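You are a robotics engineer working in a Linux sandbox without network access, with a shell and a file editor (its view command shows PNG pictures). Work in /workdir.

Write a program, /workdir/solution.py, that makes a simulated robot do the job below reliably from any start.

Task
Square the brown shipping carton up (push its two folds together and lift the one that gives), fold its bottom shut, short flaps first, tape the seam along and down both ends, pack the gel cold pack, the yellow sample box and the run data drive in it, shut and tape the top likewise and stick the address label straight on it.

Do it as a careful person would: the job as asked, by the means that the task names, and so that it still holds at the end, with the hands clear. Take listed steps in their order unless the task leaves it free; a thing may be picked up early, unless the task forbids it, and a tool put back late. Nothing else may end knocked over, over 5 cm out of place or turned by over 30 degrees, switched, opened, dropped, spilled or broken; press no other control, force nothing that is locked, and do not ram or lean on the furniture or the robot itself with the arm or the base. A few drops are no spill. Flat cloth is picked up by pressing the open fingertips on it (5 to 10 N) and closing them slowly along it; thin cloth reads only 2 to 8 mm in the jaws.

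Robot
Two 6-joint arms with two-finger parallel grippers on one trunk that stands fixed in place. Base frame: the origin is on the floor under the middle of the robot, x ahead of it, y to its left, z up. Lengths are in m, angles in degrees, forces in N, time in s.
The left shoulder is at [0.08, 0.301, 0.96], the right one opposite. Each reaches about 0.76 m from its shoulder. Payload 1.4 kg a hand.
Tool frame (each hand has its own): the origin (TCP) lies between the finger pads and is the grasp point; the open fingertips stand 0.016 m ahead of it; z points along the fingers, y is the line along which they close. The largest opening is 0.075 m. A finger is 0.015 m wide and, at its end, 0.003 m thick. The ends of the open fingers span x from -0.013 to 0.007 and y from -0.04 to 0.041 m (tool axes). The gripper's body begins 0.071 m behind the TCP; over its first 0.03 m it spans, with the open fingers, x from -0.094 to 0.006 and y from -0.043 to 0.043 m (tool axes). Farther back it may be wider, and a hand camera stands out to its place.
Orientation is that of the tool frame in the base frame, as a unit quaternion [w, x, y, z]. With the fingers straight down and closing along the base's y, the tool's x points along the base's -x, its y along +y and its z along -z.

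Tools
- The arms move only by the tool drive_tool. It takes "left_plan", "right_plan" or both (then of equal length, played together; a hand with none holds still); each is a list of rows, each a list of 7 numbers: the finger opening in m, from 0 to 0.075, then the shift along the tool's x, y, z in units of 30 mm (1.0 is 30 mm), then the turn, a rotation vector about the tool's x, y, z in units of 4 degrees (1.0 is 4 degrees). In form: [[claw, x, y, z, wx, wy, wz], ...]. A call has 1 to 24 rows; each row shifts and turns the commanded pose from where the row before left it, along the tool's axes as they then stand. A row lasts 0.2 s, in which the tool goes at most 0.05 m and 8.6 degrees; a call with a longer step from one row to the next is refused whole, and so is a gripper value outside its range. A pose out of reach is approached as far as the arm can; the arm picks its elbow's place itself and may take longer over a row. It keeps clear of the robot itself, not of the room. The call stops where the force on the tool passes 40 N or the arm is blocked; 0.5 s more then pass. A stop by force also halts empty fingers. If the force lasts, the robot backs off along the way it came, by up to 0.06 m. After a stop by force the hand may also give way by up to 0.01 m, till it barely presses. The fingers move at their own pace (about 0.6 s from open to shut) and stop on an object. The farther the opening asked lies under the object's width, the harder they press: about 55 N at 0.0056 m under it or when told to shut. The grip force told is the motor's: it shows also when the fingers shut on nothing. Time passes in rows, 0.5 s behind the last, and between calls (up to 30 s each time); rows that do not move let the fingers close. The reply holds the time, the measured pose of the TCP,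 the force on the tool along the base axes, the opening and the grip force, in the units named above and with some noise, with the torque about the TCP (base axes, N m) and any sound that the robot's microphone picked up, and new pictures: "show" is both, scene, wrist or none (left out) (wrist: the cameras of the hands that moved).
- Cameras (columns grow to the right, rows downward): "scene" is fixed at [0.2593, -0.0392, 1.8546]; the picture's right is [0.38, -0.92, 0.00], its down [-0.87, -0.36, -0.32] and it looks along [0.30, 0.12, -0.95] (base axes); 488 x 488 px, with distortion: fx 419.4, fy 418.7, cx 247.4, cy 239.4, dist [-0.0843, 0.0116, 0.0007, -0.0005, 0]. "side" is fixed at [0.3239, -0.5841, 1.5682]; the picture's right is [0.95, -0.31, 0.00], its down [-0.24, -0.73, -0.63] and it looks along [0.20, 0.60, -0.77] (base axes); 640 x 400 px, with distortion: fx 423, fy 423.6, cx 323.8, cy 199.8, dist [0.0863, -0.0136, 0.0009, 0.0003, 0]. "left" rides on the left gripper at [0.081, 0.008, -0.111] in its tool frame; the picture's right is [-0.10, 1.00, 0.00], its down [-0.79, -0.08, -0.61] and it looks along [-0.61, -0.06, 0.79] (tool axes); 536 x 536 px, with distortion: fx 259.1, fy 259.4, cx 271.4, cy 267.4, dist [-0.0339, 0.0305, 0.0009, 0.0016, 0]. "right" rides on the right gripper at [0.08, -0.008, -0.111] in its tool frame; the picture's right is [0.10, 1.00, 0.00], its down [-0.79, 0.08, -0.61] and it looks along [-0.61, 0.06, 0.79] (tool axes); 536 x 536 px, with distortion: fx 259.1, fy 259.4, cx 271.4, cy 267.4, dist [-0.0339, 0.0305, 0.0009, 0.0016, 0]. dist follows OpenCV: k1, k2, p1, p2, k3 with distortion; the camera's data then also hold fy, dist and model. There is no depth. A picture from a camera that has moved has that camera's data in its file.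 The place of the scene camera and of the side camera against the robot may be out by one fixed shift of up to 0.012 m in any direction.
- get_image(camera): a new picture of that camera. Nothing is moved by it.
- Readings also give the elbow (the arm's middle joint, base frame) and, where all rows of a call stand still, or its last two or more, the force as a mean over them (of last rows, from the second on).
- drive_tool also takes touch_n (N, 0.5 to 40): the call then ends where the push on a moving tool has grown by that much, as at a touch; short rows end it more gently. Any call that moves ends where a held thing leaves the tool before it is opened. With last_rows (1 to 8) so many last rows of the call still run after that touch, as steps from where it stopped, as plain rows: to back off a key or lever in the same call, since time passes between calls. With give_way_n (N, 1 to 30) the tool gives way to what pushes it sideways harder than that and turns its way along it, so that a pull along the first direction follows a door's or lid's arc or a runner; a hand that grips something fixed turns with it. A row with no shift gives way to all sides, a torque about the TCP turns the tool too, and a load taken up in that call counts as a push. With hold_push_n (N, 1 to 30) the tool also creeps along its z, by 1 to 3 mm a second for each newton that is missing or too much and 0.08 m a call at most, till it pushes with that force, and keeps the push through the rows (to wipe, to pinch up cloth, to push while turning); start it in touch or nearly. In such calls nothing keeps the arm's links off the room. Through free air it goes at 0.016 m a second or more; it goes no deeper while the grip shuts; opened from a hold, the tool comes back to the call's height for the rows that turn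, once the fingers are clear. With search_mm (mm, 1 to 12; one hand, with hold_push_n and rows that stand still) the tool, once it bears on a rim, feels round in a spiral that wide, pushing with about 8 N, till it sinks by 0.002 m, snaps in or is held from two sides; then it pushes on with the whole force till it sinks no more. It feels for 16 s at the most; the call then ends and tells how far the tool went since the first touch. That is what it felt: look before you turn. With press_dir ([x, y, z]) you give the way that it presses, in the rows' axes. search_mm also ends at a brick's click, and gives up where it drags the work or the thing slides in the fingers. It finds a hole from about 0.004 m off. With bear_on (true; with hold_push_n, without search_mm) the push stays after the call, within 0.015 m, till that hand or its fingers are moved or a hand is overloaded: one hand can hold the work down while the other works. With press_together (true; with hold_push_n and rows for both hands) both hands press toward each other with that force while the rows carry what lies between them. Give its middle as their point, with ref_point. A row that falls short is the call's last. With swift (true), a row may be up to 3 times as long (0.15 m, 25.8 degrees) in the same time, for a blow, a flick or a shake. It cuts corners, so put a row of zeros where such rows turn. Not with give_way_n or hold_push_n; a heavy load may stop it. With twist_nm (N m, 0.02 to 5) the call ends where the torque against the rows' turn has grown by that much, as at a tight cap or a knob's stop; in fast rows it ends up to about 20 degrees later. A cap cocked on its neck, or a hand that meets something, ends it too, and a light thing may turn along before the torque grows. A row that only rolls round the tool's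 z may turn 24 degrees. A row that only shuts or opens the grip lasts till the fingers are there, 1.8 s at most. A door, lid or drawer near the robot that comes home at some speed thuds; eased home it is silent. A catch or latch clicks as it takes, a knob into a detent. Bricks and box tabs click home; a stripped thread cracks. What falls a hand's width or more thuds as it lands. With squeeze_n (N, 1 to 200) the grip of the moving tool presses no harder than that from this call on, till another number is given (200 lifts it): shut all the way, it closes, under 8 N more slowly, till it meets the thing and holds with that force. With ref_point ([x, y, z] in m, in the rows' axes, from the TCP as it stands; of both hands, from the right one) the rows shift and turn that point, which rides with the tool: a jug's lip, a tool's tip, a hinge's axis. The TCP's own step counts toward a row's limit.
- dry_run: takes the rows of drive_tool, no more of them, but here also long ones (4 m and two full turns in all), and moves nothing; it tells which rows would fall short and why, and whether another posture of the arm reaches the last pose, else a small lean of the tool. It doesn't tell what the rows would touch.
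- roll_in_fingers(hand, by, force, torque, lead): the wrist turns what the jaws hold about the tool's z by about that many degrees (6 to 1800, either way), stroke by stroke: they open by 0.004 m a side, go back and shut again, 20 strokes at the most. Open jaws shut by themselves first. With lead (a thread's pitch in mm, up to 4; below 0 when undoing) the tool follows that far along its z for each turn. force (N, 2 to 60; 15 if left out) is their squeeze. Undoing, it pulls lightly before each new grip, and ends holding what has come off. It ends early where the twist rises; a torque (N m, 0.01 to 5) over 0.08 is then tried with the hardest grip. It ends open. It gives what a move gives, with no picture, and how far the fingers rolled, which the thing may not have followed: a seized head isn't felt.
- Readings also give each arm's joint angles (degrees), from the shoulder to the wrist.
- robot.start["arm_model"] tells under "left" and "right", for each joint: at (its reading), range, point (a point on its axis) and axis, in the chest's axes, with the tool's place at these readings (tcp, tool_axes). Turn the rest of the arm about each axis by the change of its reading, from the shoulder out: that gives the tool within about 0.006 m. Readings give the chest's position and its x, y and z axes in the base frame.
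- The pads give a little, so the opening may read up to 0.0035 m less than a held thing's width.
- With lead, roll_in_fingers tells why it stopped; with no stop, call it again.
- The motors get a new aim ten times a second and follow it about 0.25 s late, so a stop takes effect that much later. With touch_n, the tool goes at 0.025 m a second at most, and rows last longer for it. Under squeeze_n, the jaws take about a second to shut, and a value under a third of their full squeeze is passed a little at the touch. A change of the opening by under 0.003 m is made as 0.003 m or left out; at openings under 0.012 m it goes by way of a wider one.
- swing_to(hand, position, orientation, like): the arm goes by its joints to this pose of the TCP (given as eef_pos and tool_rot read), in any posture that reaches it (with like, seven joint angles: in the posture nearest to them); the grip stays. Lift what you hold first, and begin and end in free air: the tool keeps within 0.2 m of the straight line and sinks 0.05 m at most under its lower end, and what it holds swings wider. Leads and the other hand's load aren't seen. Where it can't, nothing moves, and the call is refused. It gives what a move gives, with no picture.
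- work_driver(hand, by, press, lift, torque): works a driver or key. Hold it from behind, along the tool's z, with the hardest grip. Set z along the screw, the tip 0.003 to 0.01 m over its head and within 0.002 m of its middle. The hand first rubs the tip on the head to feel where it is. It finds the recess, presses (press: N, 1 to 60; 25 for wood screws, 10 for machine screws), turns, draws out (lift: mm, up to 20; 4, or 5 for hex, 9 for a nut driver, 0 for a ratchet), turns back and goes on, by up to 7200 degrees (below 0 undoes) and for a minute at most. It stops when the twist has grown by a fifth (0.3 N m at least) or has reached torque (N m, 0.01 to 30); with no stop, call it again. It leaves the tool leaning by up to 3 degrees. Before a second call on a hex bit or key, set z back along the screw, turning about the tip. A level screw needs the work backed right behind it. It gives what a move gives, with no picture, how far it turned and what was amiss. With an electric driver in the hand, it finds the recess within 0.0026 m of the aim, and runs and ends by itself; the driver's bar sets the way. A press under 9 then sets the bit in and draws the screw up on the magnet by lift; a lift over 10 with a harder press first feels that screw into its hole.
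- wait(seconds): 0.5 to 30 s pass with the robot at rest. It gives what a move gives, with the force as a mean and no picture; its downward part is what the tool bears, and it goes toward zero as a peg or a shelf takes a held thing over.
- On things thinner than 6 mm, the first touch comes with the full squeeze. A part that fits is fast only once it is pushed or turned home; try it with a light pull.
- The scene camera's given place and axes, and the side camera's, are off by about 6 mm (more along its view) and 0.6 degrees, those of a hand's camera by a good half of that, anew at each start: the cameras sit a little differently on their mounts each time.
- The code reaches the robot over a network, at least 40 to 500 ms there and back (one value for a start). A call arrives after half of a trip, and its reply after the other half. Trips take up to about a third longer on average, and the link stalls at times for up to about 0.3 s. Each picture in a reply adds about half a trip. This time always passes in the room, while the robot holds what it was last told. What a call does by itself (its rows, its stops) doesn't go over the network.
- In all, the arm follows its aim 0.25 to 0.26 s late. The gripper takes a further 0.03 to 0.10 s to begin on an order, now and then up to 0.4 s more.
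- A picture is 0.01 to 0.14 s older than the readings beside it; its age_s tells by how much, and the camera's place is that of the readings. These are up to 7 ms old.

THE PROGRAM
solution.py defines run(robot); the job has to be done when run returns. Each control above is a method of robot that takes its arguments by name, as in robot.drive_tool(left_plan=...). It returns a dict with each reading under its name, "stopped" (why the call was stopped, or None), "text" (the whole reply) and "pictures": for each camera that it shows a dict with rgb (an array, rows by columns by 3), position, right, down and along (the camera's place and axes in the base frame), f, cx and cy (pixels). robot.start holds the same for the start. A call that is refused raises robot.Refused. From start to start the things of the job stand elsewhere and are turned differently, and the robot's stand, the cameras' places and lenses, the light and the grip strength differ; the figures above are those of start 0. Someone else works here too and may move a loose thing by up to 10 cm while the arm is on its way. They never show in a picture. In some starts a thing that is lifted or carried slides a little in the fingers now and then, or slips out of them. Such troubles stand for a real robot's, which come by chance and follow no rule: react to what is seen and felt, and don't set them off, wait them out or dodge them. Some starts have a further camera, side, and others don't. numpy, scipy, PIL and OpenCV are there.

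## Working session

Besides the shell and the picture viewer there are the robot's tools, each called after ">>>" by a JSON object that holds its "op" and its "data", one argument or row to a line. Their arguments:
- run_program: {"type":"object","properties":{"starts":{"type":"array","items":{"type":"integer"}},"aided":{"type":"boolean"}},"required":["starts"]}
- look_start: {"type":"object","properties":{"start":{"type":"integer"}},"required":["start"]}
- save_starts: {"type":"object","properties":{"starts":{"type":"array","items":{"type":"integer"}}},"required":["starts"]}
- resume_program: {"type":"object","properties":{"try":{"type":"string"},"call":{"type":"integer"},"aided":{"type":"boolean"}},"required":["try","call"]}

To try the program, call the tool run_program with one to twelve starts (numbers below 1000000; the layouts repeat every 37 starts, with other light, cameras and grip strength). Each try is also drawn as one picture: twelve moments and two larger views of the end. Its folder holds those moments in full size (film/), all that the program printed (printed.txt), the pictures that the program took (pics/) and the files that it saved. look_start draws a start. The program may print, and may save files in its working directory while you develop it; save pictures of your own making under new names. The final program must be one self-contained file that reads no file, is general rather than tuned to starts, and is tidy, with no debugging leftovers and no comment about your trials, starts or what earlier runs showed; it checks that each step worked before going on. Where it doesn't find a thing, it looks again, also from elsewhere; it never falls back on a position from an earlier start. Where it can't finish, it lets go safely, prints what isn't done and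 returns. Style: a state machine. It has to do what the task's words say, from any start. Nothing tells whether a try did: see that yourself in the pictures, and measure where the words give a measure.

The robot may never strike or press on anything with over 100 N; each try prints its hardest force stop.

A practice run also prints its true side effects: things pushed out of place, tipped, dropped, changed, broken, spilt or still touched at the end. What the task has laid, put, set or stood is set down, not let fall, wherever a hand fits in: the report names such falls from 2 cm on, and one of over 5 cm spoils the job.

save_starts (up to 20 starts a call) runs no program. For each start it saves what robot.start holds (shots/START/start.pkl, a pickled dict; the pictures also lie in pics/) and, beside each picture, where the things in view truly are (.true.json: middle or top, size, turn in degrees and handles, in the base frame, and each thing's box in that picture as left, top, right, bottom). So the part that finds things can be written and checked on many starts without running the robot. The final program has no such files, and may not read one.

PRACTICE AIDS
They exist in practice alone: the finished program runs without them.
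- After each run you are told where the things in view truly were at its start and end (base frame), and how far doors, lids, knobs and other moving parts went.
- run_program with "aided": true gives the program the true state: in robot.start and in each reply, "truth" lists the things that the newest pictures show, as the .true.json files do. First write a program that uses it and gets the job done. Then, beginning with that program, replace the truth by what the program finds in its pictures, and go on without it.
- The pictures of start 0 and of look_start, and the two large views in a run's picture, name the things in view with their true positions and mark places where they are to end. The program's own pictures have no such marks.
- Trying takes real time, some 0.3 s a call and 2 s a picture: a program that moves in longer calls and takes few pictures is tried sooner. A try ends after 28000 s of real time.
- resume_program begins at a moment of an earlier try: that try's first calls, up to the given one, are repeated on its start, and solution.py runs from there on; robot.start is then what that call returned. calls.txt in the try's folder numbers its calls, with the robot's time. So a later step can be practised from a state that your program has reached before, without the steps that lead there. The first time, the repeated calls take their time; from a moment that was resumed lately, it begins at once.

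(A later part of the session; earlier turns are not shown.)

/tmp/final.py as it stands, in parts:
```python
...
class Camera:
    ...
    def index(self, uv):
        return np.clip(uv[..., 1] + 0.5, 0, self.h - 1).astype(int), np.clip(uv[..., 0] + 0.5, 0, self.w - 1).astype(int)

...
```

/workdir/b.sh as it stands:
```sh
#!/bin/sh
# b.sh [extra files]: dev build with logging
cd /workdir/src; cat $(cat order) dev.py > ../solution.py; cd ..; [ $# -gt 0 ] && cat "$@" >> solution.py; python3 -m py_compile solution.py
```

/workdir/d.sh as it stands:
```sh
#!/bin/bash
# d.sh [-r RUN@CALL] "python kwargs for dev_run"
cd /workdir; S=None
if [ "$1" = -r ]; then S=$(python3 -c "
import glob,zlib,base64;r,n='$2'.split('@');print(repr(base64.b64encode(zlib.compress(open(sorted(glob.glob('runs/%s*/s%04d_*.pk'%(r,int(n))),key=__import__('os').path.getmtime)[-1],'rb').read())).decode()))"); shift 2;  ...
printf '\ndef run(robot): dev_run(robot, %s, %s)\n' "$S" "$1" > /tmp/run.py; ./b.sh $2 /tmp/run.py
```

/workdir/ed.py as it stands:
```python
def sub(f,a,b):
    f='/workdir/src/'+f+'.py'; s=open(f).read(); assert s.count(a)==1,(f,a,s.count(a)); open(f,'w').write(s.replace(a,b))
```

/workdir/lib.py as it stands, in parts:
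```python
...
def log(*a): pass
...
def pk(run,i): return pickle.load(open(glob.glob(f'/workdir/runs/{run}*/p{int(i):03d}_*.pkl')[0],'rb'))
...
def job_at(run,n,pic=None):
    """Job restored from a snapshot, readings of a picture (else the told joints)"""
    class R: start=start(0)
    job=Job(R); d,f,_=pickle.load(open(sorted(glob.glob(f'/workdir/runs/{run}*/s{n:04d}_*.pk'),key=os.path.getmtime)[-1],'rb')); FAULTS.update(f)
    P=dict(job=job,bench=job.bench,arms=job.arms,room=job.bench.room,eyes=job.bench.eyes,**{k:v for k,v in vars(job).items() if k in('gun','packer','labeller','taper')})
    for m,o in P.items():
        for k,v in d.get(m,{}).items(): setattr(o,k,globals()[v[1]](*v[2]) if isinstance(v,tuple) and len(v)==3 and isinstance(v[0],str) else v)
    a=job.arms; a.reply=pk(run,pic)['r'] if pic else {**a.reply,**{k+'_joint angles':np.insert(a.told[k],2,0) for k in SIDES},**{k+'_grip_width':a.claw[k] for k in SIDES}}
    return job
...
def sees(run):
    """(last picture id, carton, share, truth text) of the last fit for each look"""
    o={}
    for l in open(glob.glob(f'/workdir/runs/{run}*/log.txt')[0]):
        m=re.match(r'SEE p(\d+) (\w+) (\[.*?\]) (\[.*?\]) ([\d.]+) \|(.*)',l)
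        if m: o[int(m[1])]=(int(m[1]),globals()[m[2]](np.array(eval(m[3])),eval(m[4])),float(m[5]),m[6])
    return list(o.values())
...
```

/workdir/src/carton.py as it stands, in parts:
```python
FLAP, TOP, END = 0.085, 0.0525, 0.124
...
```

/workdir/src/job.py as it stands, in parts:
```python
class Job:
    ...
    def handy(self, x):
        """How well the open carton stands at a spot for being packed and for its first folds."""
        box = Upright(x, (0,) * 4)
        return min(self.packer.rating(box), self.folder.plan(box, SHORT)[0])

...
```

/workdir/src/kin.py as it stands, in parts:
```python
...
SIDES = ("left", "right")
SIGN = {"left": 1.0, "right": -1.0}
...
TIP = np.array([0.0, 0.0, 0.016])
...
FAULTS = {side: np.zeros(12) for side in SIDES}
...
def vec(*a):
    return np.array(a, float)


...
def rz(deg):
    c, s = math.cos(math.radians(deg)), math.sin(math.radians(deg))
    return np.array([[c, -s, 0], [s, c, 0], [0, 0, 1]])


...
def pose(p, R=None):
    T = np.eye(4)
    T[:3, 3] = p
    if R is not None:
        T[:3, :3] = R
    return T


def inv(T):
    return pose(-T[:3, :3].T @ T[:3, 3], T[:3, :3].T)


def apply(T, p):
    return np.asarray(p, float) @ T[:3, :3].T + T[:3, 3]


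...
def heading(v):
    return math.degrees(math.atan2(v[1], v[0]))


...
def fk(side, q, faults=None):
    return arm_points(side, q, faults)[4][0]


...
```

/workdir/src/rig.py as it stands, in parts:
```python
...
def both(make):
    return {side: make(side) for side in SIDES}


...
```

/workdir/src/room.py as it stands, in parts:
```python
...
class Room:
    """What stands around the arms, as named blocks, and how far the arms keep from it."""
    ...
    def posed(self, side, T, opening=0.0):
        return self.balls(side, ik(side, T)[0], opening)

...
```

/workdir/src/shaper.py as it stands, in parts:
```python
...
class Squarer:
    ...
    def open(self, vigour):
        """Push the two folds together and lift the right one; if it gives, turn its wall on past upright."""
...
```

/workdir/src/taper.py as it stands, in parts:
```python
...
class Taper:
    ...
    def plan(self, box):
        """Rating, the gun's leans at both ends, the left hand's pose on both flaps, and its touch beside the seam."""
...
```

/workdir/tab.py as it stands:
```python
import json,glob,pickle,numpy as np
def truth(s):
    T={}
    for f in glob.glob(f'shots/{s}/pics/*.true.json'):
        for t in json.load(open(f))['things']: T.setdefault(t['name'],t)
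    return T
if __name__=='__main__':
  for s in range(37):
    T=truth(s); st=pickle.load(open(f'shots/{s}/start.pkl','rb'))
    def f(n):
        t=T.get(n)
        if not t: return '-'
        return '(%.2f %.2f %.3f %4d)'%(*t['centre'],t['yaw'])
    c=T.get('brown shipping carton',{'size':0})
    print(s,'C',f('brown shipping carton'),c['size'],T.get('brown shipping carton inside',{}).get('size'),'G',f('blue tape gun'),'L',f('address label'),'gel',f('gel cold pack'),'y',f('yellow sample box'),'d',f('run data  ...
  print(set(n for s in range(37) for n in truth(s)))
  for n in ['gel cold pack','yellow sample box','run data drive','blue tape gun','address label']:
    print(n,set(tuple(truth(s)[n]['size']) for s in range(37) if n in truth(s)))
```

View /workdir/v/a.png

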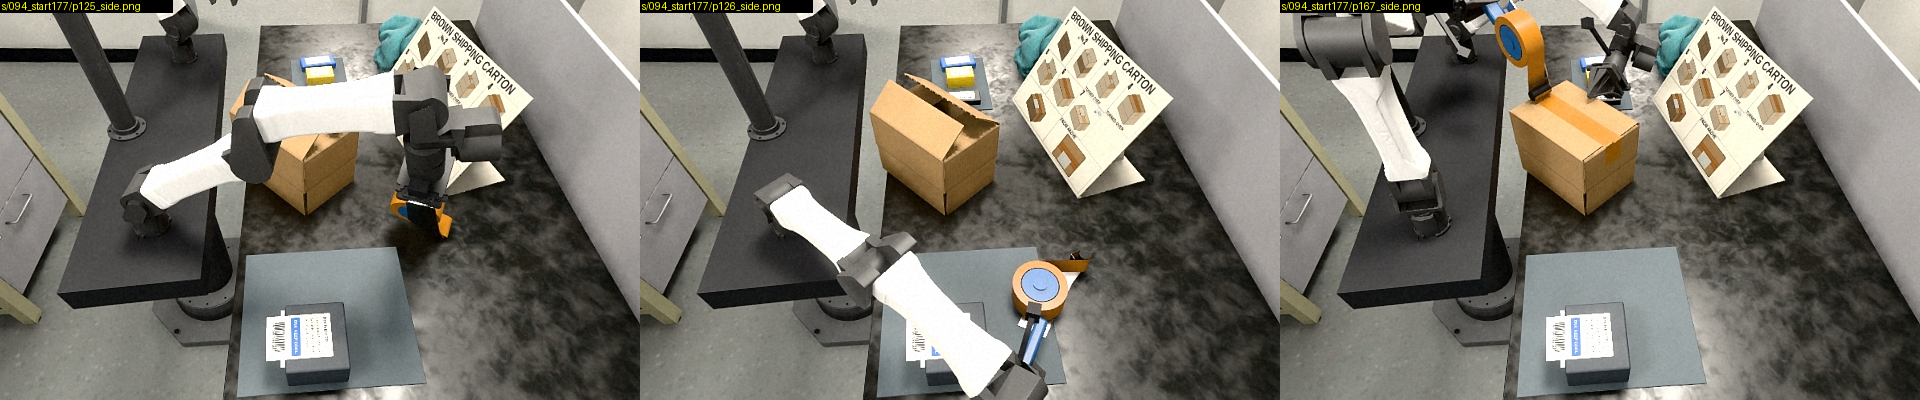

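```bash
cd /workdir && cat > /tmp/b.py <<'E'
from lib import *
N=['tip']*2+['fin']*2+['fb']*4+['body']*4+['motor','cam','brk']+['m5','wrist','pitch','elbow','fore1','fore2','fore3','up1','up2','up3','sh']
def chk(run):
    L=open(glob.glob(f'runs/{run}*/log.txt')[0]).read(); L=L[L.index('STATE turn_over'):]; L=L[:L.index('Upright')]
    p=int(re.findall(r'glance carton p(\d+)',L)[-1]); goal=np.array(eval(re.findall(r'station (\[.*?\])',L)[-1]))
    d=pk(run,p); FAULTS.update(d['faults']); room=Room(); T=both(lambda k:fk(k,np.delete(d['r'][k+'_joint angles'],2)))
    a,b=(apply(T[k],TIP) for k in SIDES); c=(a+b)/2; h=heading(a-b)-90; F0=pose(c,rz(h)); o=[]
    for k in SIDES:
      for sh,z in ((0,0),(0,.08),(.25,.08),(.5,.08),(1,.08)):
        F=pose(c+vec(*(goal[:2]-c[:2])*sh,z),rz(h+sh*(goal[2]-h))); H=F@pose((0,-SIGN[k]*.03,0))@inv(F0)@T[k]
        C,r=room.posed(k,H); P=apply(inv(F),C[0]); e=np.stack([np.hypot(P[:,0],P[:,2])-.14,np.abs(P[:,1])-END]); g=np.linalg.norm(np.maximum(e,0),axis=0)+np.minimum(e.max(0),0)-r; g[:4]=1
        o.append('%d%s'%(g.min()*1000,N[g.argmin()] if g.min()<.018 else ''))
      o.append('|')
    print(run,round(h),*o)
for d in sorted(glob.glob('runs/09[12]_*')+glob.glob('runs/087_*')):
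    try: chk(d[5:])
    except ValueError: pass
E
./p /tmp/b.py
```

```text
087_start150 47 30 30 30 30 30 | 30 30 30 30 30 |
087_start153 46 34 34 34 34 34 | 29 29 29 29 29 |
087_start154 57 20 20 20 20 20 | 10cam 10cam 10cam 10cam 10cam |
087_start156 48 34 34 34 34 34 | 27 27 27 27 27 |
087_start161 44 17fb 17fb 17fb 17fb 17fb | 25 25 25 25 25 |
087_start163 47 34 34 34 34 34 | 29 29 29 29 29 |
087_start165 53 14body 14body 14body 14body 14body | 24 24 24 24 24 |
087_start166 46 34 34 34 34 34 | 33 33 33 33 33 |
087_start170 44 27 27 27 27 27 | 34 34 34 34 34 |
091_start155 47 13body 13body 13body 13body 13body | 31 31 31 31 31 |
091_start158 43 17fb 17fb 17fb 17fb 17fb | 16body 16body 16body 16body 16body |
091_start172 45 16body 16body 16body 16body 16body | 33 33 33 33 33 |
091_start174 53 12body 12body 12body 12body 12body | 22 22 22 22 22 |
091_start178 50 31 31 31 31 31 | 28 28 28 28 28 |
091_start179 51 14body 14body 14body 14body 14body | 28 28 28 28 28 |
091_start182 55 16body 16body 16body 16body 16body | 28 28 28 28 28 |
091_start183 51 15body 15body 15body 15body 15body | 29 29 29 29 29 |
091_start184 46 33 33 33 33 33 | 32 32 32 32 32 |
092_start158 44 18 18 18 18 18 | 25 25 25 25 25 |
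```

```bash
cd /workdir && PYTHONPATH=. python3 - <<'E'
from ed import sub
sub('room','vec(-0.062, 0, 1.4)','vec(-0.057, 0, 1.4)')
sub('job','''lambda x: min(self.handy(x), self.mover.plan(grips, x, lift, land)[0]), range(-10, 41, 5))''','''lambda x: min(0.6 + 0.25 * self.handy(x), self.mover.plan(grips, x, lift, land)[0]),
                                     range(-10, 41, 5))''')
E
python3 plan.py 22 18 27 29 8 14 33 10 | cut -c1-330; ./d.sh "again=12, most=7"
```

```text
22 F(-.04 .02 20)=.2 s(.39 .09 20)=1 s(.39 .09 20)=1.8 | s(.39 .09 20)=1.8 | s(.38 .07 72)=.5 S.8 | g1 p(.56 -.32 -99)=1 s(.38 .08 45)=.9 S.7 s(.37 .08 35)=.8 S1 Y1 s(.37 .08 35)=.8 | s(.38 .05 69)=.0 S.6 | 19s
18 F(.01 .01 -1)=.4 s(.45 .02 5)=.9 s(.45 .02 5)=2.1 | s(.45 .02 5)=2.1 | s(.42 .00 57)=.9 S1 | g1 p(.55 -.33 -90)=1 s(.42 .00 45)=.9 s(.42 .00 40)=.1 S.1 Y.5 s(.42 .01 30)=1.4 S1 | s(.45 -.01 57)=.8 S.3 | 26s
27 F(-.00 .03 1)=.4 s(.46 .01 5)=1 s(.46 .01 5)=2.1 | s(.46 .01 5)=2.1 | s(.47 -.03 54)=.8 S.7 | g1 p(.55 -.32 -84)=1 s(.44 -.03 45)=.8 S1 s(.41 .00 35)=.7 S1 Y.7 s(.41 .00 30)=1 | s(.42 -.04 54)=.9 S1 | 25s
29 F(.01 .03 2)=.4 s(.38 -.10 -10)=.8 s(.38 -.10 -10)=1.9 | s(.38 -.10 -10)=1.9 | s(.38 -.10 42)=.9 S1 | g1 p(.50 -.50 -106)=1 s(.38 -.10 40)=1 s(.35 -.07 35)=.6 S1 Y.4 s(.37 -.08 25)=1.1 S.8 | s(.37 -.12 42)=.8 S1 | 23s
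8 F(-.00 .00 0)=.4 s(.44 -.03 25)=1 s(.44 -.03 25)=1.1 | s(.44 -.03 25)=1.1 | s(.42 -.07 51)=.8 S1 | g1 p(.51 -.51 -115)=1 s(.42 -.06 45)=1 s(.40 -.02 35)=.7 S.7 Y.6 s(.40 -.02 30)=1.7 | s(.43 -.07 48)=.8 S1 | 22s
14 F(.00 -.00 0)=.4 s(.46 .08 25)=1 s(.46 .08 25)=1.1 | s(.46 .08 25)=1.1 | s(.42 .09 72)=.9 S.5 | g1 p(.55 -.26 -85)=1 s(.42 .09 45)=1 S.6 s(.42 .09 35)=.9 S1 Y1 s(.42 .09 35)=1.5 | s(.48 .06 69)=.9 L.5 | 22s
33 F(.03 .01 -3)=.4 s(.39 -.01 -10)=.9 s(.39 -.01 -10)=1.9 | s(.39 -.01 -10)=1.9 | s(.42 -.06 54)=1 S1 S1 | g.8 p(.48 -.51 -109)=1 s(.42 -.06 45)=1 s(.39 -.04 40)=.5 S.5 Y.3 s(.41 -.02 30)=1.7 S1 | s(.42 -.06 51)=.9 S1 | 27s
10 F(.00 -.01 1)=.4 s(.44 -.08 10)=.9 s(.44 -.08 10)=1.6 | s(.44 -.08 10)=1.6 | s(.45 -.12 48)=.8 S1 | g1 p(.60 -.31 -77)=.7 s(.45 -.10 40)=1 S1 s(.44 .05 35)=.7 S1 Y.8 s(.44 .05 30)=1.3 | s(.45 -.02 57)=.9 S.8 | 20s
```

```bash
cd /workdir && PYTHONPATH=. python3 - <<'E'
from ed import sub
sub('job','''                                     range(-10, 41, 5))
        self.mover.convey''','''                                     range(-10, 66, 5))
        self.mover.convey''')
sub('job','0.6 + 0.25 * self.handy(x)','0.55 + 0.3 * self.handy(x)')
E
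python3 plan.py 18 33 | cut -c1-330; ./d.sh "again=12, most=7"
```

```text
18 F(.01 .01 -1)=.4 s(.45 .02 5)=.9 s(.45 .02 5)=2.1 | s(.45 .02 5)=2.1 | s(.42 .00 57)=.9 S1 | g1 p(.55 -.33 -90)=1 s(.42 .00 45)=.9 s(.38 -.01 55)=.5 S.7 Y.7 s(.35 .04 40)=.9 S.6 | s(.40 -.01 63)=.8 S.7 | 26s
33 F(.03 .01 -3)=.4 s(.39 -.01 -10)=.9 s(.39 -.01 -10)=1.9 | s(.39 -.01 -10)=1.9 | s(.42 -.06 54)=1 S1 S1 | g.8 p(.48 -.51 -109)=1 s(.42 -.06 45)=1 s(.40 -.02 45)=.5 S.5 Y.4 s(.37 .00 35)=1 S1 | s(.39 -.04 57)=.8 S1 | 28s
```

>>> {"op": "run_program", "data": {
  "starts": [185,190,204,207,208,195,212,213,214,203,218,206],
  "aided": true
}}

```text
start 185: the program ran to its end; ended at 1394 s after 863 calls; force stops 0; side effects: none; picture: runs/095_start185/film.png
truly, at the start (base frame, m): brown shipping carton middle [0.522, 0.199, 0.742], turned -80.0 degrees; gel cold pack middle [0.635, 0.452, 0.757], turned 14.0 degrees; brown shipping carton inside top [0.479, 0.191, 0.828], turned -80.0 degrees; yellow sample box middle [0.623, 0.543, 0.765], turned 10.0 degrees; run data drive middle [0.612, 0.634, 0.754], turned 7.0 degrees; address label middle [0.559, -0.351, 0.821], turned -91.0 degrees; brown shipping carton back bottom flap middle [0.461, 0.015, 0.752], turned to 0.0 degrees (shut 90.0, open 0.0); brown shipping carton right bottom flap middle [0.471, -0.019, 0.745], turned to -0.0 degrees (shut 90.0, open 0.0); brown shipping carton front bottom flap middle [0.43, 0.182, 0.742], turned to 0.0 degrees (shut 90.0, open 0.0); brown shipping carton left bottom flap middle [0.428, 0.217, 0.749], turned to 0.0 degrees (shut 90.0, open 0.0); brown shipping carton back wall middle [0.553, 0.032, 0.752], turned to 178.0 degrees (shut 90.0, open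 0.0); brown shipping carton left wall middle [0.516, 0.233, 0.749], turned to 2.0 degrees (shut 90.0, open 0.0); brown shipping carton back top flap middle [0.645, 0.049, 0.752], turned to 0.0 degrees (shut 90.0, open 0.0)
truly, at the end (base frame, m): brown shipping carton middle [0.532, 0.097, 0.792], turned -20.0 degrees; brown shipping carton inside top [0.502, 0.016, 0.748], turned -20.0 degrees; yellow sample box middle [0.482, -0.017, 0.766], turned -25.0 degrees; run data drive middle [0.527, 0.05, 0.78], turned -18.0 degrees; address label middle [0.559, -0.351, 0.821], turned -91.0 degrees; brown shipping carton back top flap middle [0.478, -0.059, 0.885], turned to 11.9 degrees (shut 90.0, open 0.0); brown shipping carton front top flap middle [0.532, 0.096, 0.886], turned to 1.5 degrees (shut 90.0, open 0.0); brown shipping carton left top flap middle [0.429, 0.043, 0.849], turned to 76.4 degrees (shut 90.0, open 0.0); brown shipping carton back wall middle [0.475, -0.067, 0.793], turned to 91.1 degrees (shut 90.0, open 0.0); brown shipping carton left wall middle [0.389, 0.057, 0.792], turned to 88.9 degrees (shut 90.0, open 0.0); brown shipping carton right top flap middle [0.577, -0.013, 0.842], turned to 85.9 degrees (shut 90.0, open 0.0); brown shipping carton back bottom flap middle [0.49, -0.027, 0.742], turned to 90.0 degrees (shut 90.0, open 0.0); label feeder middle [0.585, -0.351, 0.782], turned -91.0 degrees; brown shipping carton front bottom flap middle [0.517, 0.056, 0.742], turned to 90.0 degrees (shut 90.0, open 0.0); brown shipping carton right wall middle [0.618, -0.027, 0.792], turned to 88.9 degrees (shut 90.0, open 0.0); packing tool board middle [0.615, -0.277, 0.742], turned -91.0 degrees
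truly, parts that move: brown shipping carton back bottom flap turns from 90 (shut) to 0 (open) degrees: 0 at the start, -8.6 to 90 on the way, 90 at the end; brown shipping carton right bottom flap turns from 90 (shut) to 0 (open) degrees: -0 at the start, -0 to 154.4 on the way, 89.7 at the end; brown shipping carton front bottom flap turns from 90 (shut) to 0 (open) degrees: 0 at the start, 0 to 90.3 on the way, 90 at the end; brown shipping carton left bottom flap turns from 90 (shut) to 0 (open) degrees: 0 at the start, 0 to 152.9 on the way, 89.7 at the end; brown shipping carton back wall turns from 90 (shut) to 0 (open) degrees: 178 at the start, 45 to 178 on the way, 91.1 at the end; brown shipping carton left wall turns from 90 (shut) to 0 (open) degrees: 2 at the start, 2 to 135 on the way, 88.9 at the end; brown shipping carton back top flap turns from 90 (shut) to 0 (open) degrees: 0 at the start, -0.3 to 26 on the way, 11.9 at the end; brown shipping carton left top flap turns from 90 (shut) to 0 (open) degrees: 0 at the start, 0 to 126.3 on the way, 76.4 at the end

start 190: the program ran to its end; ended at 520 s after 306 calls; force stops 0; side effects: parcel gun is still touched; picture: runs/095_start190/film.png
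truly, at the start (base frame, m): brown shipping carton middle [0.524, 0.144, 0.742], turned -96.0 degrees; gel cold pack middle [0.47, 0.533, 0.757], turned -106.0 degrees; brown shipping carton inside top [0.48, 0.148, 0.828], turned -96.0 degrees; yellow sample box middle [0.555, 0.498, 0.765], turned -109.0 degrees; run data drive middle [0.64, 0.463, 0.754], turned -113.0 degrees; address label middle [0.464, -0.379, 0.821], turned -92.0 degrees; brown shipping carton back bottom flap middle [0.414, -0.016, 0.752], turned to 0.0 degrees (shut 90.0, open 0.0); brown shipping carton right bottom flap middle [0.415, -0.052, 0.745], turned to -0.0 degrees (shut 90.0, open 0.0); brown shipping carton front bottom flap middle [0.431, 0.153, 0.742], turned to 0.0 degrees (shut 90.0, open 0.0); brown shipping carton back wall middle [0.508, -0.025, 0.752], turned to 178.0 degrees (shut 90.0, open 0.0); brown shipping carton left bottom flap middle [0.438, 0.187, 0.749], turned to 0.0 degrees (shut 90.0, open 0.0); brown shipping carton right wall middle [0.504, -0.061, 0.745], turned to 2.0 degrees (shut 90.0, open 0.0); brown shipping carton left wall middle [0.528, 0.179, 0.749], turned to 2.0 degrees (shut 90.0, open 0.0); brown shipping carton back top flap middle [0.601, -0.035, 0.752], turned to 0.0 degrees (shut 90.0, open 0.0); blue tape gun middle [0.514, -0.227, 0.774], turned 8.0 degrees; outgoing goods board middle [0.555, 0.498, 0.742], turned -112.0 degrees
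truly, at the end (base frame, m): brown shipping carton middle [0.398, -0.086, 0.876], turned -32.0 degrees; gel cold pack middle [0.47, 0.533, 0.757], turned -106.0 degrees; brown shipping carton inside top [0.444, -0.012, 0.921], turned -32.0 degrees; yellow sample box middle [0.555, 0.498, 0.765], turned -109.0 degrees; run data drive middle [0.64, 0.463, 0.754], turned -113.0 degrees; address label middle [0.464, -0.379, 0.821], turned -92.0 degrees; blue tape gun middle [0.65, -0.39, 0.886], turned -88.0 degrees; packing tool board middle [0.522, -0.306, 0.742], turned -92.0 degrees; label feeder middle [0.49, -0.38, 0.782], turned -92.0 degrees; brown shipping carton left bottom flap middle [0.38, 0.027, 0.923], turned to 89.8 degrees (shut 90.0, open 0.0); brown shipping carton left wall middle [0.344, 0.051, 0.876], turned to 87.8 degrees (shut 90.0, open 0.0); brown shipping carton right wall middle [0.55, -0.078, 0.876], turned to 87.8 degrees (shut 90.0, open 0.0); brown shipping carton right top flap middle [0.55, -0.078, 0.787], turned to -0.0 degrees (shut 90.0, open 0.0); brown shipping carton back bottom flap middle [0.479, 0.031, 0.956], turned to 48.5 degrees (shut 90.0, open 0.0); brown shipping carton right bottom flap middle [0.515, -0.054, 0.924], turned to 89.2 degrees (shut 90.0, open 0.0); brown shipping carton front bottom flap middle [0.417, -0.057, 0.954], turned to 52.3 degrees (shut 90.0, open 0.0)
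truly, parts that move: brown shipping carton back bottom flap turns from 90 (shut) to 0 (open) degrees: 0 at the start, -7.3 to 84.9 on the way, 48.5 at the end; brown shipping carton right bottom flap turns from 90 (shut) to 0 (open) degrees: -0 at the start, -0 to 153.7 on the way, 89.2 at the end; brown shipping carton front bottom flap turns from 90 (shut) to 0 (open) degrees: 0 at the start, 0 to 90.3 on the way, 52.3 at the end; brown shipping carton back wall turns from 90 (shut) to 0 (open) degrees: 178 at the start, 45 to 178 on the way, 92.2 at the end; brown shipping carton left bottom flap turns from 90 (shut) to 0 (open) degrees: 0 at the start, 0 to 156.2 on the way, 89.8 at the end; brown shipping carton right wall turns from 90 (shut) to 0 (open) degrees: 2 at the start, 2 to 135 on the way, 87.8 at the end; brown shipping carton left wall turns from 90 (shut) to 0 (open) degrees: 2 at the start, 2 to 135 on the way, 87.8 at the end; brown shipping carton back top flap turns from 90 (shut) to 0 (open) degrees: 0 at the start, 0 to 4.1 on the way, 2.2 at the end

start 204: the program ran to its end; ended at 1207 s after 821 calls; force stops 0; side effects: none; picture: runs/095_start204/film.png
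truly, at the start (base frame, m): brown shipping carton middle [0.488, 0.107, 0.742], turned -83.0 degrees; gel cold pack middle [0.473, 0.35, 0.757], turned 6.0 degrees; brown shipping carton inside top [0.443, 0.102, 0.828], turned -83.0 degrees; yellow sample box middle [0.474, 0.442, 0.765], turned 3.0 degrees; run data drive middle [0.475, 0.534, 0.754], turned -1.0 degrees; address label middle [0.378, -0.414, 0.821], turned -87.0 degrees; brown shipping carton back bottom flap middle [0.415, -0.073, 0.752], turned to 0.0 degrees (shut 90.0, open 0.0); brown shipping carton left bottom flap middle [0.394, 0.131, 0.749], turned to 0.0 degrees (shut 90.0, open 0.0); brown shipping carton right bottom flap middle [0.423, -0.107, 0.745], turned to -0.0 degrees (shut 90.0, open 0.0); brown shipping carton front bottom flap middle [0.395, 0.096, 0.742], turned to 0.0 degrees (shut 90.0, open 0.0); brown shipping carton left wall middle [0.483, 0.142, 0.749], turned to 2.0 degrees (shut 90.0, open 0.0); outgoing goods board middle [0.474, 0.442, 0.742], turned 0.0 degrees; brown shipping carton back wall middle [0.508, -0.061, 0.752], turned to 178.0 degrees (shut 90.0, open 0.0); brown shipping carton left top flap middle [0.573, 0.153, 0.749], turned to 0.0 degrees (shut 90.0, open 0.0); blue tape gun middle [0.414, -0.258, 0.774], turned 13.0 degrees; brown shipping carton front top flap middle [0.581, 0.119, 0.742], turned to 0.0 degrees (shut 90.0, open 0.0)
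truly, at the end (base frame, m): brown shipping carton middle [0.498, 0.098, 0.792], turned -45.0 degrees; address label middle [0.407, 0.008, 0.845], turned 44.0 degrees; label feeder middle [0.405, -0.415, 0.782], turned -88.0 degrees; outgoing goods board middle [0.474, 0.442, 0.742], turned 0.0 degrees; packing tool board middle [0.43, -0.337, 0.742], turned -87.0 degrees; blue tape gun middle [0.416, -0.258, 0.774], turned 13.0 degrees
truly, parts that move: brown shipping carton back bottom flap turns from 90 (shut) to 0 (open) degrees: 0 at the start, -8.5 to 90.3 on the way, 90 at the end; brown shipping carton left bottom flap turns from 90 (shut) to 0 (open) degrees: 0 at the start, 0 to 155.4 on the way, 89.7 at the end; brown shipping carton right bottom flap turns from 90 (shut) to 0 (open) degrees: -0 at the start, -0 to 152.6 on the way, 89.7 at the end; brown shipping carton front bottom flap turns from 90 (shut) to 0 (open) degrees: 0 at the start, 0 to 90.3 on the way, 90 at the end; brown shipping carton left wall turns from 90 (shut) to 0 (open) degrees: 2 at the start, 2 to 125.5 on the way, 87.8 at the end; brown shipping carton back wall turns from 90 (shut) to 0 (open) degrees: 178 at the start, 45 to 178 on the way, 92.2 at the end; brown shipping carton left top flap turns from 90 (shut) to 0 (open) degrees: 0 at the start, 0 to 159 on the way, 91.7 at the end; brown shipping carton front top flap turns from 90 (shut) to 0 (open) degrees: 0 at the start, 0 to 89.8 on the way, 89.7 at the end

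start 207: the program ran to its end; ended at 1685 s after 944 calls; force stops 0; side effects: none; picture: runs/095_start207/film.png
truly, at the start (base frame, m): brown shipping carton middle [0.367, 0.218, 0.742], turned -91.0 degrees; gel cold pack middle [0.412, 0.656, 0.757], turned 142.0 degrees; brown shipping carton inside top [0.323, 0.219, 0.828], turned -91.0 degrees; yellow sample box middle [0.348, 0.59, 0.765], turned 139.0 degrees; run data drive middle [0.284, 0.524, 0.754], turned 135.0 degrees; address label middle [0.4, -0.3, 0.821], turned -85.0 degrees; brown shipping carton back bottom flap middle [0.272, 0.049, 0.752], turned to 0.0 degrees (shut 90.0, open 0.0); brown shipping carton back wall middle [0.366, 0.048, 0.752], turned to 178.0 degrees (shut 90.0, open 0.0); brown shipping carton left bottom flap middle [0.278, 0.254, 0.749], turned to 0.0 degrees (shut 90.0, open 0.0); brown shipping carton front bottom flap middle [0.273, 0.219, 0.742], turned to 0.0 degrees (shut 90.0, open 0.0); brown shipping carton back top flap middle [0.459, 0.047, 0.752], turned to 0.0 degrees (shut 90.0, open 0.0); brown shipping carton left wall middle [0.368, 0.253, 0.749], turned to 2.0 degrees (shut 90.0, open 0.0); blue tape gun middle [0.43, -0.142, 0.774], turned 15.0 degrees; brown shipping carton left top flap middle [0.458, 0.253, 0.749], turned to 0.0 degrees (shut 90.0, open 0.0); brown shipping carton front top flap middle [0.461, 0.217, 0.742], turned to 0.0 degrees (shut 90.0, open 0.0); packing tool board middle [0.448, -0.22, 0.742], turned -85.0 degrees
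truly, at the end (base frame, m): brown shipping carton middle [0.453, 0.145, 0.792], turned -51.0 degrees; address label middle [0.353, 0.057, 0.845], turned 39.0 degrees; outgoing goods board middle [0.348, 0.59, 0.742], turned 136.0 degrees; label feeder middle [0.427, -0.299, 0.782], turned -85.0 degrees; brown shipping carton left wall middle [0.311, 0.182, 0.792], turned to 87.8 degrees (shut 90.0, open 0.0); brown shipping carton left top flap middle [0.339, 0.15, 0.839], turned to 89.9 degrees (shut 90.0, open 0.0)
truly, parts that move: brown shipping carton back bottom flap turns from 90 (shut) to 0 (open) degrees: 0 at the start, -8.1 to 90.3 on the way, 90 at the end; brown shipping carton back wall turns from 90 (shut) to 0 (open) degrees: 178 at the start, 45 to 178 on the way, 92.2 at the end; brown shipping carton left bottom flap turns from 90 (shut) to 0 (open) degrees: 0 at the start, 0 to 153.9 on the way, 89.7 at the end; brown shipping carton front bottom flap turns from 90 (shut) to 0 (open) degrees: 0 at the start, 0 to 90.3 on the way, 90 at the end; brown shipping carton back top flap turns from 90 (shut) to 0 (open) degrees: 0 at the start, -0.5 to 90.3 on the way, 90.1 at the end; brown shipping carton left wall turns from 90 (shut) to 0 (open) degrees: 2 at the start, 2 to 127.3 on the way, 87.8 at the end; brown shipping carton left top flap turns from 90 (shut) to 0 (open) degrees: 0 at the start, 0 to 154.5 on the way, 89.9 at the end; brown shipping carton front top flap turns from 90 (shut) to 0 (open) degrees: 0 at the start, -0.2 to 90.3 on the way, 90.2 at the end

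start 208: the program ran to its end; ended at 1341 s after 789 calls; force stops 0; side effects: none; picture: runs/095_start208/film.png
truly, at the start (base frame, m): brown shipping carton middle [0.366, 0.08, 0.742], turned -110.0 degrees; gel cold pack middle [0.444, 0.504, 0.757], turned 177.0 degrees; brown shipping carton inside top [0.324, 0.095, 0.828], turned -110.0 degrees; yellow sample box middle [0.428, 0.414, 0.765], turned 173.0 degrees; run data drive middle [0.412, 0.323, 0.754], turned 169.0 degrees; address label middle [0.328, -0.468, 0.821], turned -94.0 degrees; brown shipping carton back bottom flap middle [0.22, -0.048, 0.752], turned to 0.0 degrees (shut 90.0, open 0.0); brown shipping carton back wall middle [0.308, -0.08, 0.752], turned to 178.0 degrees (shut 90.0, open 0.0); brown shipping carton back top flap middle [0.397, -0.112, 0.752], turned to 0.0 degrees (shut 90.0, open 0.0); brown shipping carton front bottom flap middle [0.278, 0.112, 0.742], turned to 0.0 degrees (shut 90.0, open 0.0); brown shipping carton left bottom flap middle [0.293, 0.144, 0.749], turned to 0.0 degrees (shut 90.0, open 0.0); brown shipping carton left wall middle [0.378, 0.113, 0.749], turned to 2.0 degrees (shut 90.0, open 0.0); brown shipping carton front top flap middle [0.454, 0.048, 0.742], turned to 0.0 degrees (shut 90.0, open 0.0); brown shipping carton left top flap middle [0.463, 0.082, 0.749], turned to 0.0 degrees (shut 90.0, open 0.0); outgoing goods board middle [0.428, 0.414, 0.742], turned 170.0 degrees; blue tape gun middle [0.383, -0.318, 0.774], turned 6.0 degrees
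truly, at the end (base frame, m): brown shipping carton middle [0.446, 0.012, 0.792], turned -37.0 degrees; brown shipping carton inside top [0.394, -0.057, 0.748], turned -37.0 degrees; yellow sample box middle [0.37, -0.092, 0.767], turned 145.0 degrees; run data drive middle [0.429, -0.044, 0.78], turned 143.0 degrees; address label middle [0.328, -0.468, 0.821], turned -94.0 degrees; brown shipping carton back top flap middle [0.367, -0.104, 0.871], turned to 50.6 degrees (shut 90.0, open 0.0); brown shipping carton left top flap middle [0.335, -0.01, 0.84], turned to 89.0 degrees (shut 90.0, open 0.0); brown shipping carton front top flap middle [0.427, -0.014, 0.871], turned to 49.0 degrees (shut 90.0, open 0.0); brown shipping carton left wall middle [0.299, 0.014, 0.793], turned to 87.7 degrees (shut 90.0, open 0.0); brown shipping carton back wall middle [0.347, -0.13, 0.793], turned to 92.3 degrees (shut 90.0, open 0.0); brown shipping carton right top flap middle [0.459, -0.108, 0.838], turned to 91.6 degrees (shut 90.0, open 0.0); brown shipping carton back bottom flap middle [0.373, -0.096, 0.742], turned to 89.9 degrees (shut 90.0, open 0.0); brown shipping carton right wall middle [0.494, -0.133, 0.793], turned to 87.7 degrees (shut 90.0, open 0.0); label feeder middle [0.354, -0.47, 0.782], turned -94.0 degrees; packing tool board middle [0.388, -0.397, 0.742], turned -94.0 degrees; brown shipping carton right bottom flap middle [0.459, -0.108, 0.746], turned to 89.7 degrees (shut 90.0, open 0.0)
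truly, parts that move: brown shipping carton back bottom flap turns from 90 (shut) to 0 (open) degrees: 0 at the start, -9.3 to 90.3 on the way, 89.9 at the end; brown shipping carton back wall turns from 90 (shut) to 0 (open) degrees: 178 at the start, 45 to 178 on the way, 92.3 at the end; brown shipping carton back top flap turns from 90 (shut) to 0 (open) degrees: 0 at the start, -0.3 to 90.3 on the way, 50.6 at the end; brown shipping carton front bottom flap turns from 90 (shut) to 0 (open) degrees: 0 at the start, 0 to 90.3 on the way, 89.9 at the end; brown shipping carton left bottom flap turns from 90 (shut) to 0 (open) degrees: 0 at the start, 0 to 154 on the way, 89.7 at the end; brown shipping carton left wall turns from 90 (shut) to 0 (open) degrees: 2 at the start, 2 to 135 on the way, 87.7 at the end; brown shipping carton front top flap turns from 90 (shut) to 0 (open) degrees: 0 at the start, 0 to 85.8 on the way, 49 at the end; brown shipping carton left top flap turns from 90 (shut) to 0 (open) degrees: 0 at the start, 0 to 151.8 on the way, 89 at the end

start 195: the program ran to its end; ended at 1231 s after 756 calls; force stops 0; side effects: none; picture: runs/095_start195/film.png
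truly, at the start (base frame, m): brown shipping carton middle [0.51, 0.068, 0.742], turned -92.0 degrees; gel cold pack middle [0.471, 0.462, 0.757], turned 176.0 degrees; brown shipping carton inside top [0.466, 0.069, 0.828], turned -92.0 degrees; yellow sample box middle [0.454, 0.372, 0.765], turned 173.0 degrees; run data drive middle [0.438, 0.281, 0.754], turned 169.0 degrees; address label middle [0.503, -0.495, 0.821], turned -87.0 degrees; brown shipping carton back bottom flap middle [0.412, -0.099, 0.752], turned to 0.0 degrees (shut 90.0, open 0.0); brown shipping carton right bottom flap middle [0.415, -0.134, 0.745], turned to -0.0 degrees (shut 90.0, open 0.0); brown shipping carton front bottom flap middle [0.417, 0.071, 0.742], turned to 0.0 degrees (shut 90.0, open 0.0); brown shipping carton left bottom flap middle [0.421, 0.106, 0.749], turned to 0.0 degrees (shut 90.0, open 0.0); brown shipping carton back wall middle [0.506, -0.102, 0.752], turned to 178.0 degrees (shut 90.0, open 0.0); outgoing goods board middle [0.454, 0.372, 0.742], turned 170.0 degrees; brown shipping carton left wall middle [0.511, 0.103, 0.749], turned to 2.0 degrees (shut 90.0, open 0.0); brown shipping carton back top flap middle [0.599, -0.104, 0.752], turned to 0.0 degrees (shut 90.0, open 0.0); brown shipping carton left top flap middle [0.601, 0.101, 0.749], turned to 0.0 degrees (shut 90.0, open 0.0); brown shipping carton right top flap middle [0.594, -0.139, 0.745], turned to -0.0 degrees (shut 90.0, open 0.0)
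truly, at the end (base frame, m): brown shipping carton middle [0.539, 0.045, 0.792], turned -55.0 degrees; address label middle [0.43, -0.028, 0.845], turned 35.0 degrees; outgoing goods board middle [0.456, 0.375, 0.742], turned 171.0 degrees; label feeder middle [0.531, -0.496, 0.782], turned -88.0 degrees
truly, parts that move: brown shipping carton back bottom flap turns from 90 (shut) to 0 (open) degrees: 0 at the start, -8.2 to 90.3 on the way, 90 at the end; brown shipping carton right bottom flap turns from 90 (shut) to 0 (open) degrees: -0 at the start, -0 to 158.6 on the way, 89.7 at the end; brown shipping carton front bottom flap turns from 90 (shut) to 0 (open) degrees: 0 at the start, 0 to 90.3 on the way, 90 at the end; brown shipping carton left bottom flap turns from 90 (shut) to 0 (open) degrees: 0 at the start, 0 to 154.9 on the way, 89.7 at the end; brown shipping carton back wall turns from 90 (shut) to 0 (open) degrees: 178 at the start, 45 to 178 on the way, 92.3 at the end; brown shipping carton left wall turns from 90 (shut) to 0 (open) degrees: 2 at the start, 2 to 135 on the way, 87.7 at the end; brown shipping carton back top flap turns from 90 (shut) to 0 (open) degrees: 0 at the start, -2.2 to 90.3 on the way, 90.2 at the end; brown shipping carton left top flap turns from 90 (shut) to 0 (open) degrees: 0 at the start, 0 to 157.7 on the way, 90.8 at the end

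start 212: the program ran to its end; ended at 1174 s after 848 calls; force stops 0; side effects: yellow sample box was let fall 3 cm into its place; picture: runs/095_start212/film.png
truly, at the start (base frame, m): brown shipping carton middle [0.485, 0.093, 0.742], turned -91.0 degrees; gel cold pack middle [0.572, 0.549, 0.757], turned -174.0 degrees; brown shipping carton inside top [0.44, 0.094, 0.828], turned -91.0 degrees; yellow sample box middle [0.57, 0.457, 0.765], turned -178.0 degrees; run data drive middle [0.568, 0.365, 0.754], turned 178.0 degrees; address label middle [0.398, -0.422, 0.821], turned -94.0 degrees; brown shipping carton back bottom flap middle [0.387, -0.075, 0.752], turned to 0.0 degrees (shut 90.0, open 0.0); brown shipping carton right bottom flap middle [0.39, -0.11, 0.745], turned to -0.0 degrees (shut 90.0, open 0.0); brown shipping carton front bottom flap middle [0.391, 0.095, 0.742], turned to 0.0 degrees (shut 90.0, open 0.0); brown shipping carton back wall middle [0.481, -0.077, 0.752], turned to 178.0 degrees (shut 90.0, open 0.0); brown shipping carton left bottom flap middle [0.396, 0.13, 0.749], turned to 0.0 degrees (shut 90.0, open 0.0); brown shipping carton left wall middle [0.486, 0.128, 0.749], turned to 2.0 degrees (shut 90.0, open 0.0); blue tape gun middle [0.454, -0.272, 0.774], turned 6.0 degrees; brown shipping carton back top flap middle [0.575, -0.08, 0.752], turned to 0.0 degrees (shut 90.0, open 0.0); brown shipping carton front top flap middle [0.579, 0.09, 0.742], turned to 0.0 degrees (shut 90.0, open 0.0); brown shipping carton left top flap middle [0.576, 0.125, 0.749], turned to 0.0 degrees (shut 90.0, open 0.0)
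truly, at the end (base frame, m): brown shipping carton middle [0.544, 0.062, 0.792], turned -61.0 degrees; address label middle [0.427, -0.002, 0.845], turned 28.0 degrees; label feeder middle [0.425, -0.426, 0.782], turned -95.0 degrees; packing tool board middle [0.459, -0.352, 0.742], turned -94.0 degrees
truly, parts that move: brown shipping carton back bottom flap turns from 90 (shut) to 0 (open) degrees: 0 at the start, -8 to 90.3 on the way, 90 at the end; brown shipping carton right bottom flap turns from 90 (shut) to 0 (open) degrees: -0 at the start, -0 to 148.7 on the way, 89.7 at the end; brown shipping carton front bottom flap turns from 90 (shut) to 0 (open) degrees: 0 at the start, 0 to 90.3 on the way, 90 at the end; brown shipping carton back wall turns from 90 (shut) to 0 (open) degrees: 178 at the start, 45 to 178 on the way, 90.3 at the end; brown shipping carton left bottom flap turns from 90 (shut) to 0 (open) degrees: 0 at the start, 0 to 162.4 on the way, 89.7 at the end; brown shipping carton left wall turns from 90 (shut) to 0 (open) degrees: 2 at the start, 2 to 135 on the way, 89.7 at the end; brown shipping carton back top flap turns from 90 (shut) to 0 (open) degrees: 0 at the start, 0 to 90.3 on the way, 90.2 at the end; brown shipping carton front top flap turns from 90 (shut) to 0 (open) degrees: 0 at the start, 0 to 90.3 on the way, 90.2 at the end

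start 213: the program ran to its end; ended at 1080 s after 780 calls; force stops 0; side effects: none; picture: runs/095_start213/film.png
truly, at the start (base frame, m): brown shipping carton middle [0.4, 0.091, 0.742], turned -69.0 degrees; gel cold pack middle [0.369, 0.46, 0.757], turned -107.0 degrees; brown shipping carton inside top [0.359, 0.075, 0.828], turned -69.0 degrees; yellow sample box middle [0.453, 0.422, 0.765], turned -111.0 degrees; run data drive middle [0.537, 0.385, 0.754], turned -115.0 degrees; address label middle [0.386, -0.455, 0.821], turned -80.0 degrees; brown shipping carton front bottom flap middle [0.313, 0.057, 0.742], turned to 0.0 degrees (shut 90.0, open 0.0); brown shipping carton left bottom flap middle [0.304, 0.092, 0.749], turned to 0.0 degrees (shut 90.0, open 0.0); brown shipping carton back bottom flap middle [0.374, -0.101, 0.752], turned to 0.0 degrees (shut 90.0, open 0.0); outgoing goods board middle [0.453, 0.422, 0.742], turned -114.0 degrees; brown shipping carton left wall middle [0.388, 0.124, 0.749], turned to 2.0 degrees (shut 90.0, open 0.0); brown shipping carton back wall middle [0.462, -0.067, 0.752], turned to 178.0 degrees (shut 90.0, open 0.0); brown shipping carton left top flap middle [0.472, 0.157, 0.749], turned to 0.0 degrees (shut 90.0, open 0.0); brown shipping carton front top flap middle [0.488, 0.125, 0.742], turned to 0.0 degrees (shut 90.0, open 0.0); brown shipping carton back top flap middle [0.549, -0.033, 0.752], turned to 0.0 degrees (shut 90.0, open 0.0); blue tape gun middle [0.404, -0.296, 0.774], turned 20.0 degrees
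truly, at the end (base frame, m): brown shipping carton middle [0.517, 0.048, 0.792], turned -51.0 degrees; address label middle [0.418, -0.036, 0.845], turned 39.0 degrees; label feeder middle [0.415, -0.452, 0.782], turned -82.0 degrees; packing tool board middle [0.429, -0.373, 0.742], turned -80.0 degrees; outgoing goods board middle [0.453, 0.422, 0.742], turned -114.0 degrees; blue tape gun middle [0.403, -0.297, 0.774], turned 21.0 degrees
truly, parts that move: brown shipping carton front bottom flap turns from 90 (shut) to 0 (open) degrees: 0 at the start, 0 to 90.2 on the way, 90 at the end; brown shipping carton left bottom flap turns from 90 (shut) to 0 (open) degrees: 0 at the start, 0 to 160.2 on the way, 89.7 at the end; brown shipping carton back bottom flap turns from 90 (shut) to 0 (open) degrees: 0 at the start, -9.1 to 90.3 on the way, 90 at the end; brown shipping carton left wall turns from 90 (shut) to 0 (open) degrees: 2 at the start, 2 to 135 on the way, 88 at the end; brown shipping carton back wall turns from 90 (shut) to 0 (open) degrees: 178 at the start, 45 to 178 on the way, 92 at the end; brown shipping carton left top flap turns from 90 (shut) to 0 (open) degrees: 0 at the start, 0 to 152 on the way, 89.9 at the end; brown shipping carton front top flap turns from 90 (shut) to 0 (open) degrees: 0 at the start, -0.1 to 90.3 on the way, 90.2 at the end; brown shipping carton back top flap turns from 90 (shut) to 0 (open) degrees: 0 at the start, 0 to 90.3 on the way, 90.2 at the end

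start 214: the program ran to its end; ended at 1515 s after 857 calls; force stops 0; side effects: none; picture: runs/095_start214/film.png
truly, at the start (base frame, m): gel cold pack middle [0.456, 0.405, 0.757], turned -174.0 degrees; brown shipping carton inside top [0.406, -0.009, 0.828], turned -104.0 degrees; yellow sample box middle [0.454, 0.313, 0.765], turned -178.0 degrees; run data drive middle [0.453, 0.221, 0.754], turned 178.0 degrees; address label middle [0.335, -0.543, 0.821], turned -92.0 degrees; brown shipping carton back bottom flap middle [0.316, -0.161, 0.752], turned to 0.0 degrees (shut 90.0, open 0.0); brown shipping carton right bottom flap middle [0.312, -0.196, 0.745], turned to -0.0 degrees (shut 90.0, open 0.0); brown shipping carton left bottom flap middle [0.371, 0.037, 0.749], turned to 0.0 degrees (shut 90.0, open 0.0); brown shipping carton back wall middle [0.407, -0.184, 0.752], turned to 178.0 degrees (shut 90.0, open 0.0); brown shipping carton front bottom flap middle [0.358, 0.003, 0.742], turned to 0.0 degrees (shut 90.0, open 0.0); brown shipping carton right wall middle [0.399, -0.218, 0.745], turned to 2.0 degrees (shut 90.0, open 0.0); brown shipping carton left wall middle [0.458, 0.014, 0.749], turned to 2.0 degrees (shut 90.0, open 0.0); outgoing goods board middle [0.454, 0.313, 0.742], turned 179.0 degrees; brown shipping carton back top flap middle [0.498, -0.207, 0.752], turned to 0.0 degrees (shut 90.0, open 0.0); brown shipping carton left top flap middle [0.545, -0.008, 0.749], turned to 0.0 degrees (shut 90.0, open 0.0); blue tape gun middle [0.384, -0.39, 0.774], turned 8.0 degrees
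truly, at the end (base frame, m): brown shipping carton middle [0.536, 0.006, 0.792], turned -43.0 degrees; address label middle [0.454, -0.089, 0.845], turned 46.0 degrees; label feeder middle [0.365, -0.554, 0.782], turned -90.0 degrees; packing tool board middle [0.394, -0.478, 0.742], turned -91.0 degrees; blue tape gun middle [0.399, -0.396, 0.774], turned 8.0 degrees; outgoing goods board middle [0.454, 0.313, 0.742], turned 179.0 degrees
truly, parts that move: brown shipping carton back bottom flap turns from 90 (shut) to 0 (open) degrees: 0 at the start, -21.3 to 90.3 on the way, 90 at the end; brown shipping carton right bottom flap turns from 90 (shut) to 0 (open) degrees: -0 at the start, -0 to 151.2 on the way, 89.7 at the end; brown shipping carton left bottom flap turns from 90 (shut) to 0 (open) degrees: 0 at the start, 0 to 164.6 on the way, 89.7 at the end; brown shipping carton back wall turns from 90 (shut) to 0 (open) degrees: 178 at the start, 45.5 to 178 on the way, 92.3 at the end; brown shipping carton front bottom flap turns from 90 (shut) to 0 (open) degrees: 0 at the start, -6.9 to 90.3 on the way, 90 at the end; brown shipping carton right wall turns from 90 (shut) to 0 (open) degrees: 2 at the start, 2 to 134.5 on the way, 87.7 at the end; brown shipping carton left wall turns from 90 (shut) to 0 (open) degrees: 2 at the start, 2 to 134.5 on the way, 87.7 at the end; brown shipping carton back top flap turns from 90 (shut) to 0 (open) degrees: 0 at the start, 0 to 90.3 on the way, 90.2 at the end

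start 203: the program ran to its end; ended at 1155 s after 803 calls; force stops 0; side effects: none; picture: runs/095_start203/film.png
truly, at the start (base frame, m): brown shipping carton middle [0.455, 0.168, 0.742], turned -84.0 degrees; gel cold pack middle [0.545, 0.419, 0.757], turned 86.0 degrees; brown shipping carton inside top [0.411, 0.164, 0.828], turned -84.0 degrees; yellow sample box middle [0.455, 0.436, 0.765], turned 83.0 degrees; run data drive middle [0.364, 0.452, 0.754], turned 79.0 degrees; address label middle [0.398, -0.381, 0.821], turned -88.0 degrees; brown shipping carton back bottom flap middle [0.379, -0.01, 0.752], turned to 0.0 degrees (shut 90.0, open 0.0); brown shipping carton right bottom flap middle [0.386, -0.045, 0.745], turned to -0.0 degrees (shut 90.0, open 0.0); brown shipping carton front bottom flap middle [0.362, 0.159, 0.742], turned to 0.0 degrees (shut 90.0, open 0.0); brown shipping carton back wall middle [0.472, -0.001, 0.752], turned to 178.0 degrees (shut 90.0, open 0.0); brown shipping carton left bottom flap middle [0.362, 0.194, 0.749], turned to 0.0 degrees (shut 90.0, open 0.0); brown shipping carton right wall middle [0.476, -0.036, 0.745], turned to 2.0 degrees (shut 90.0, open 0.0); brown shipping carton left wall middle [0.452, 0.203, 0.749], turned to 2.0 degrees (shut 90.0, open 0.0); blue tape gun middle [0.437, -0.225, 0.774], turned 12.0 degrees; outgoing goods board middle [0.455, 0.436, 0.742], turned 80.0 degrees; brown shipping carton back top flap middle [0.565, 0.009, 0.752], turned to 0.0 degrees (shut 90.0, open 0.0)
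truly, at the end (base frame, m): brown shipping carton middle [0.523, 0.069, 0.792], turned -51.0 degrees; address label middle [0.423, -0.012, 0.845], turned 39.0 degrees; label feeder middle [0.425, -0.382, 0.782], turned -88.0 degrees; outgoing goods board middle [0.455, 0.436, 0.742], turned 80.0 degrees; packing tool board middle [0.451, -0.304, 0.742], turned -88.0 degrees
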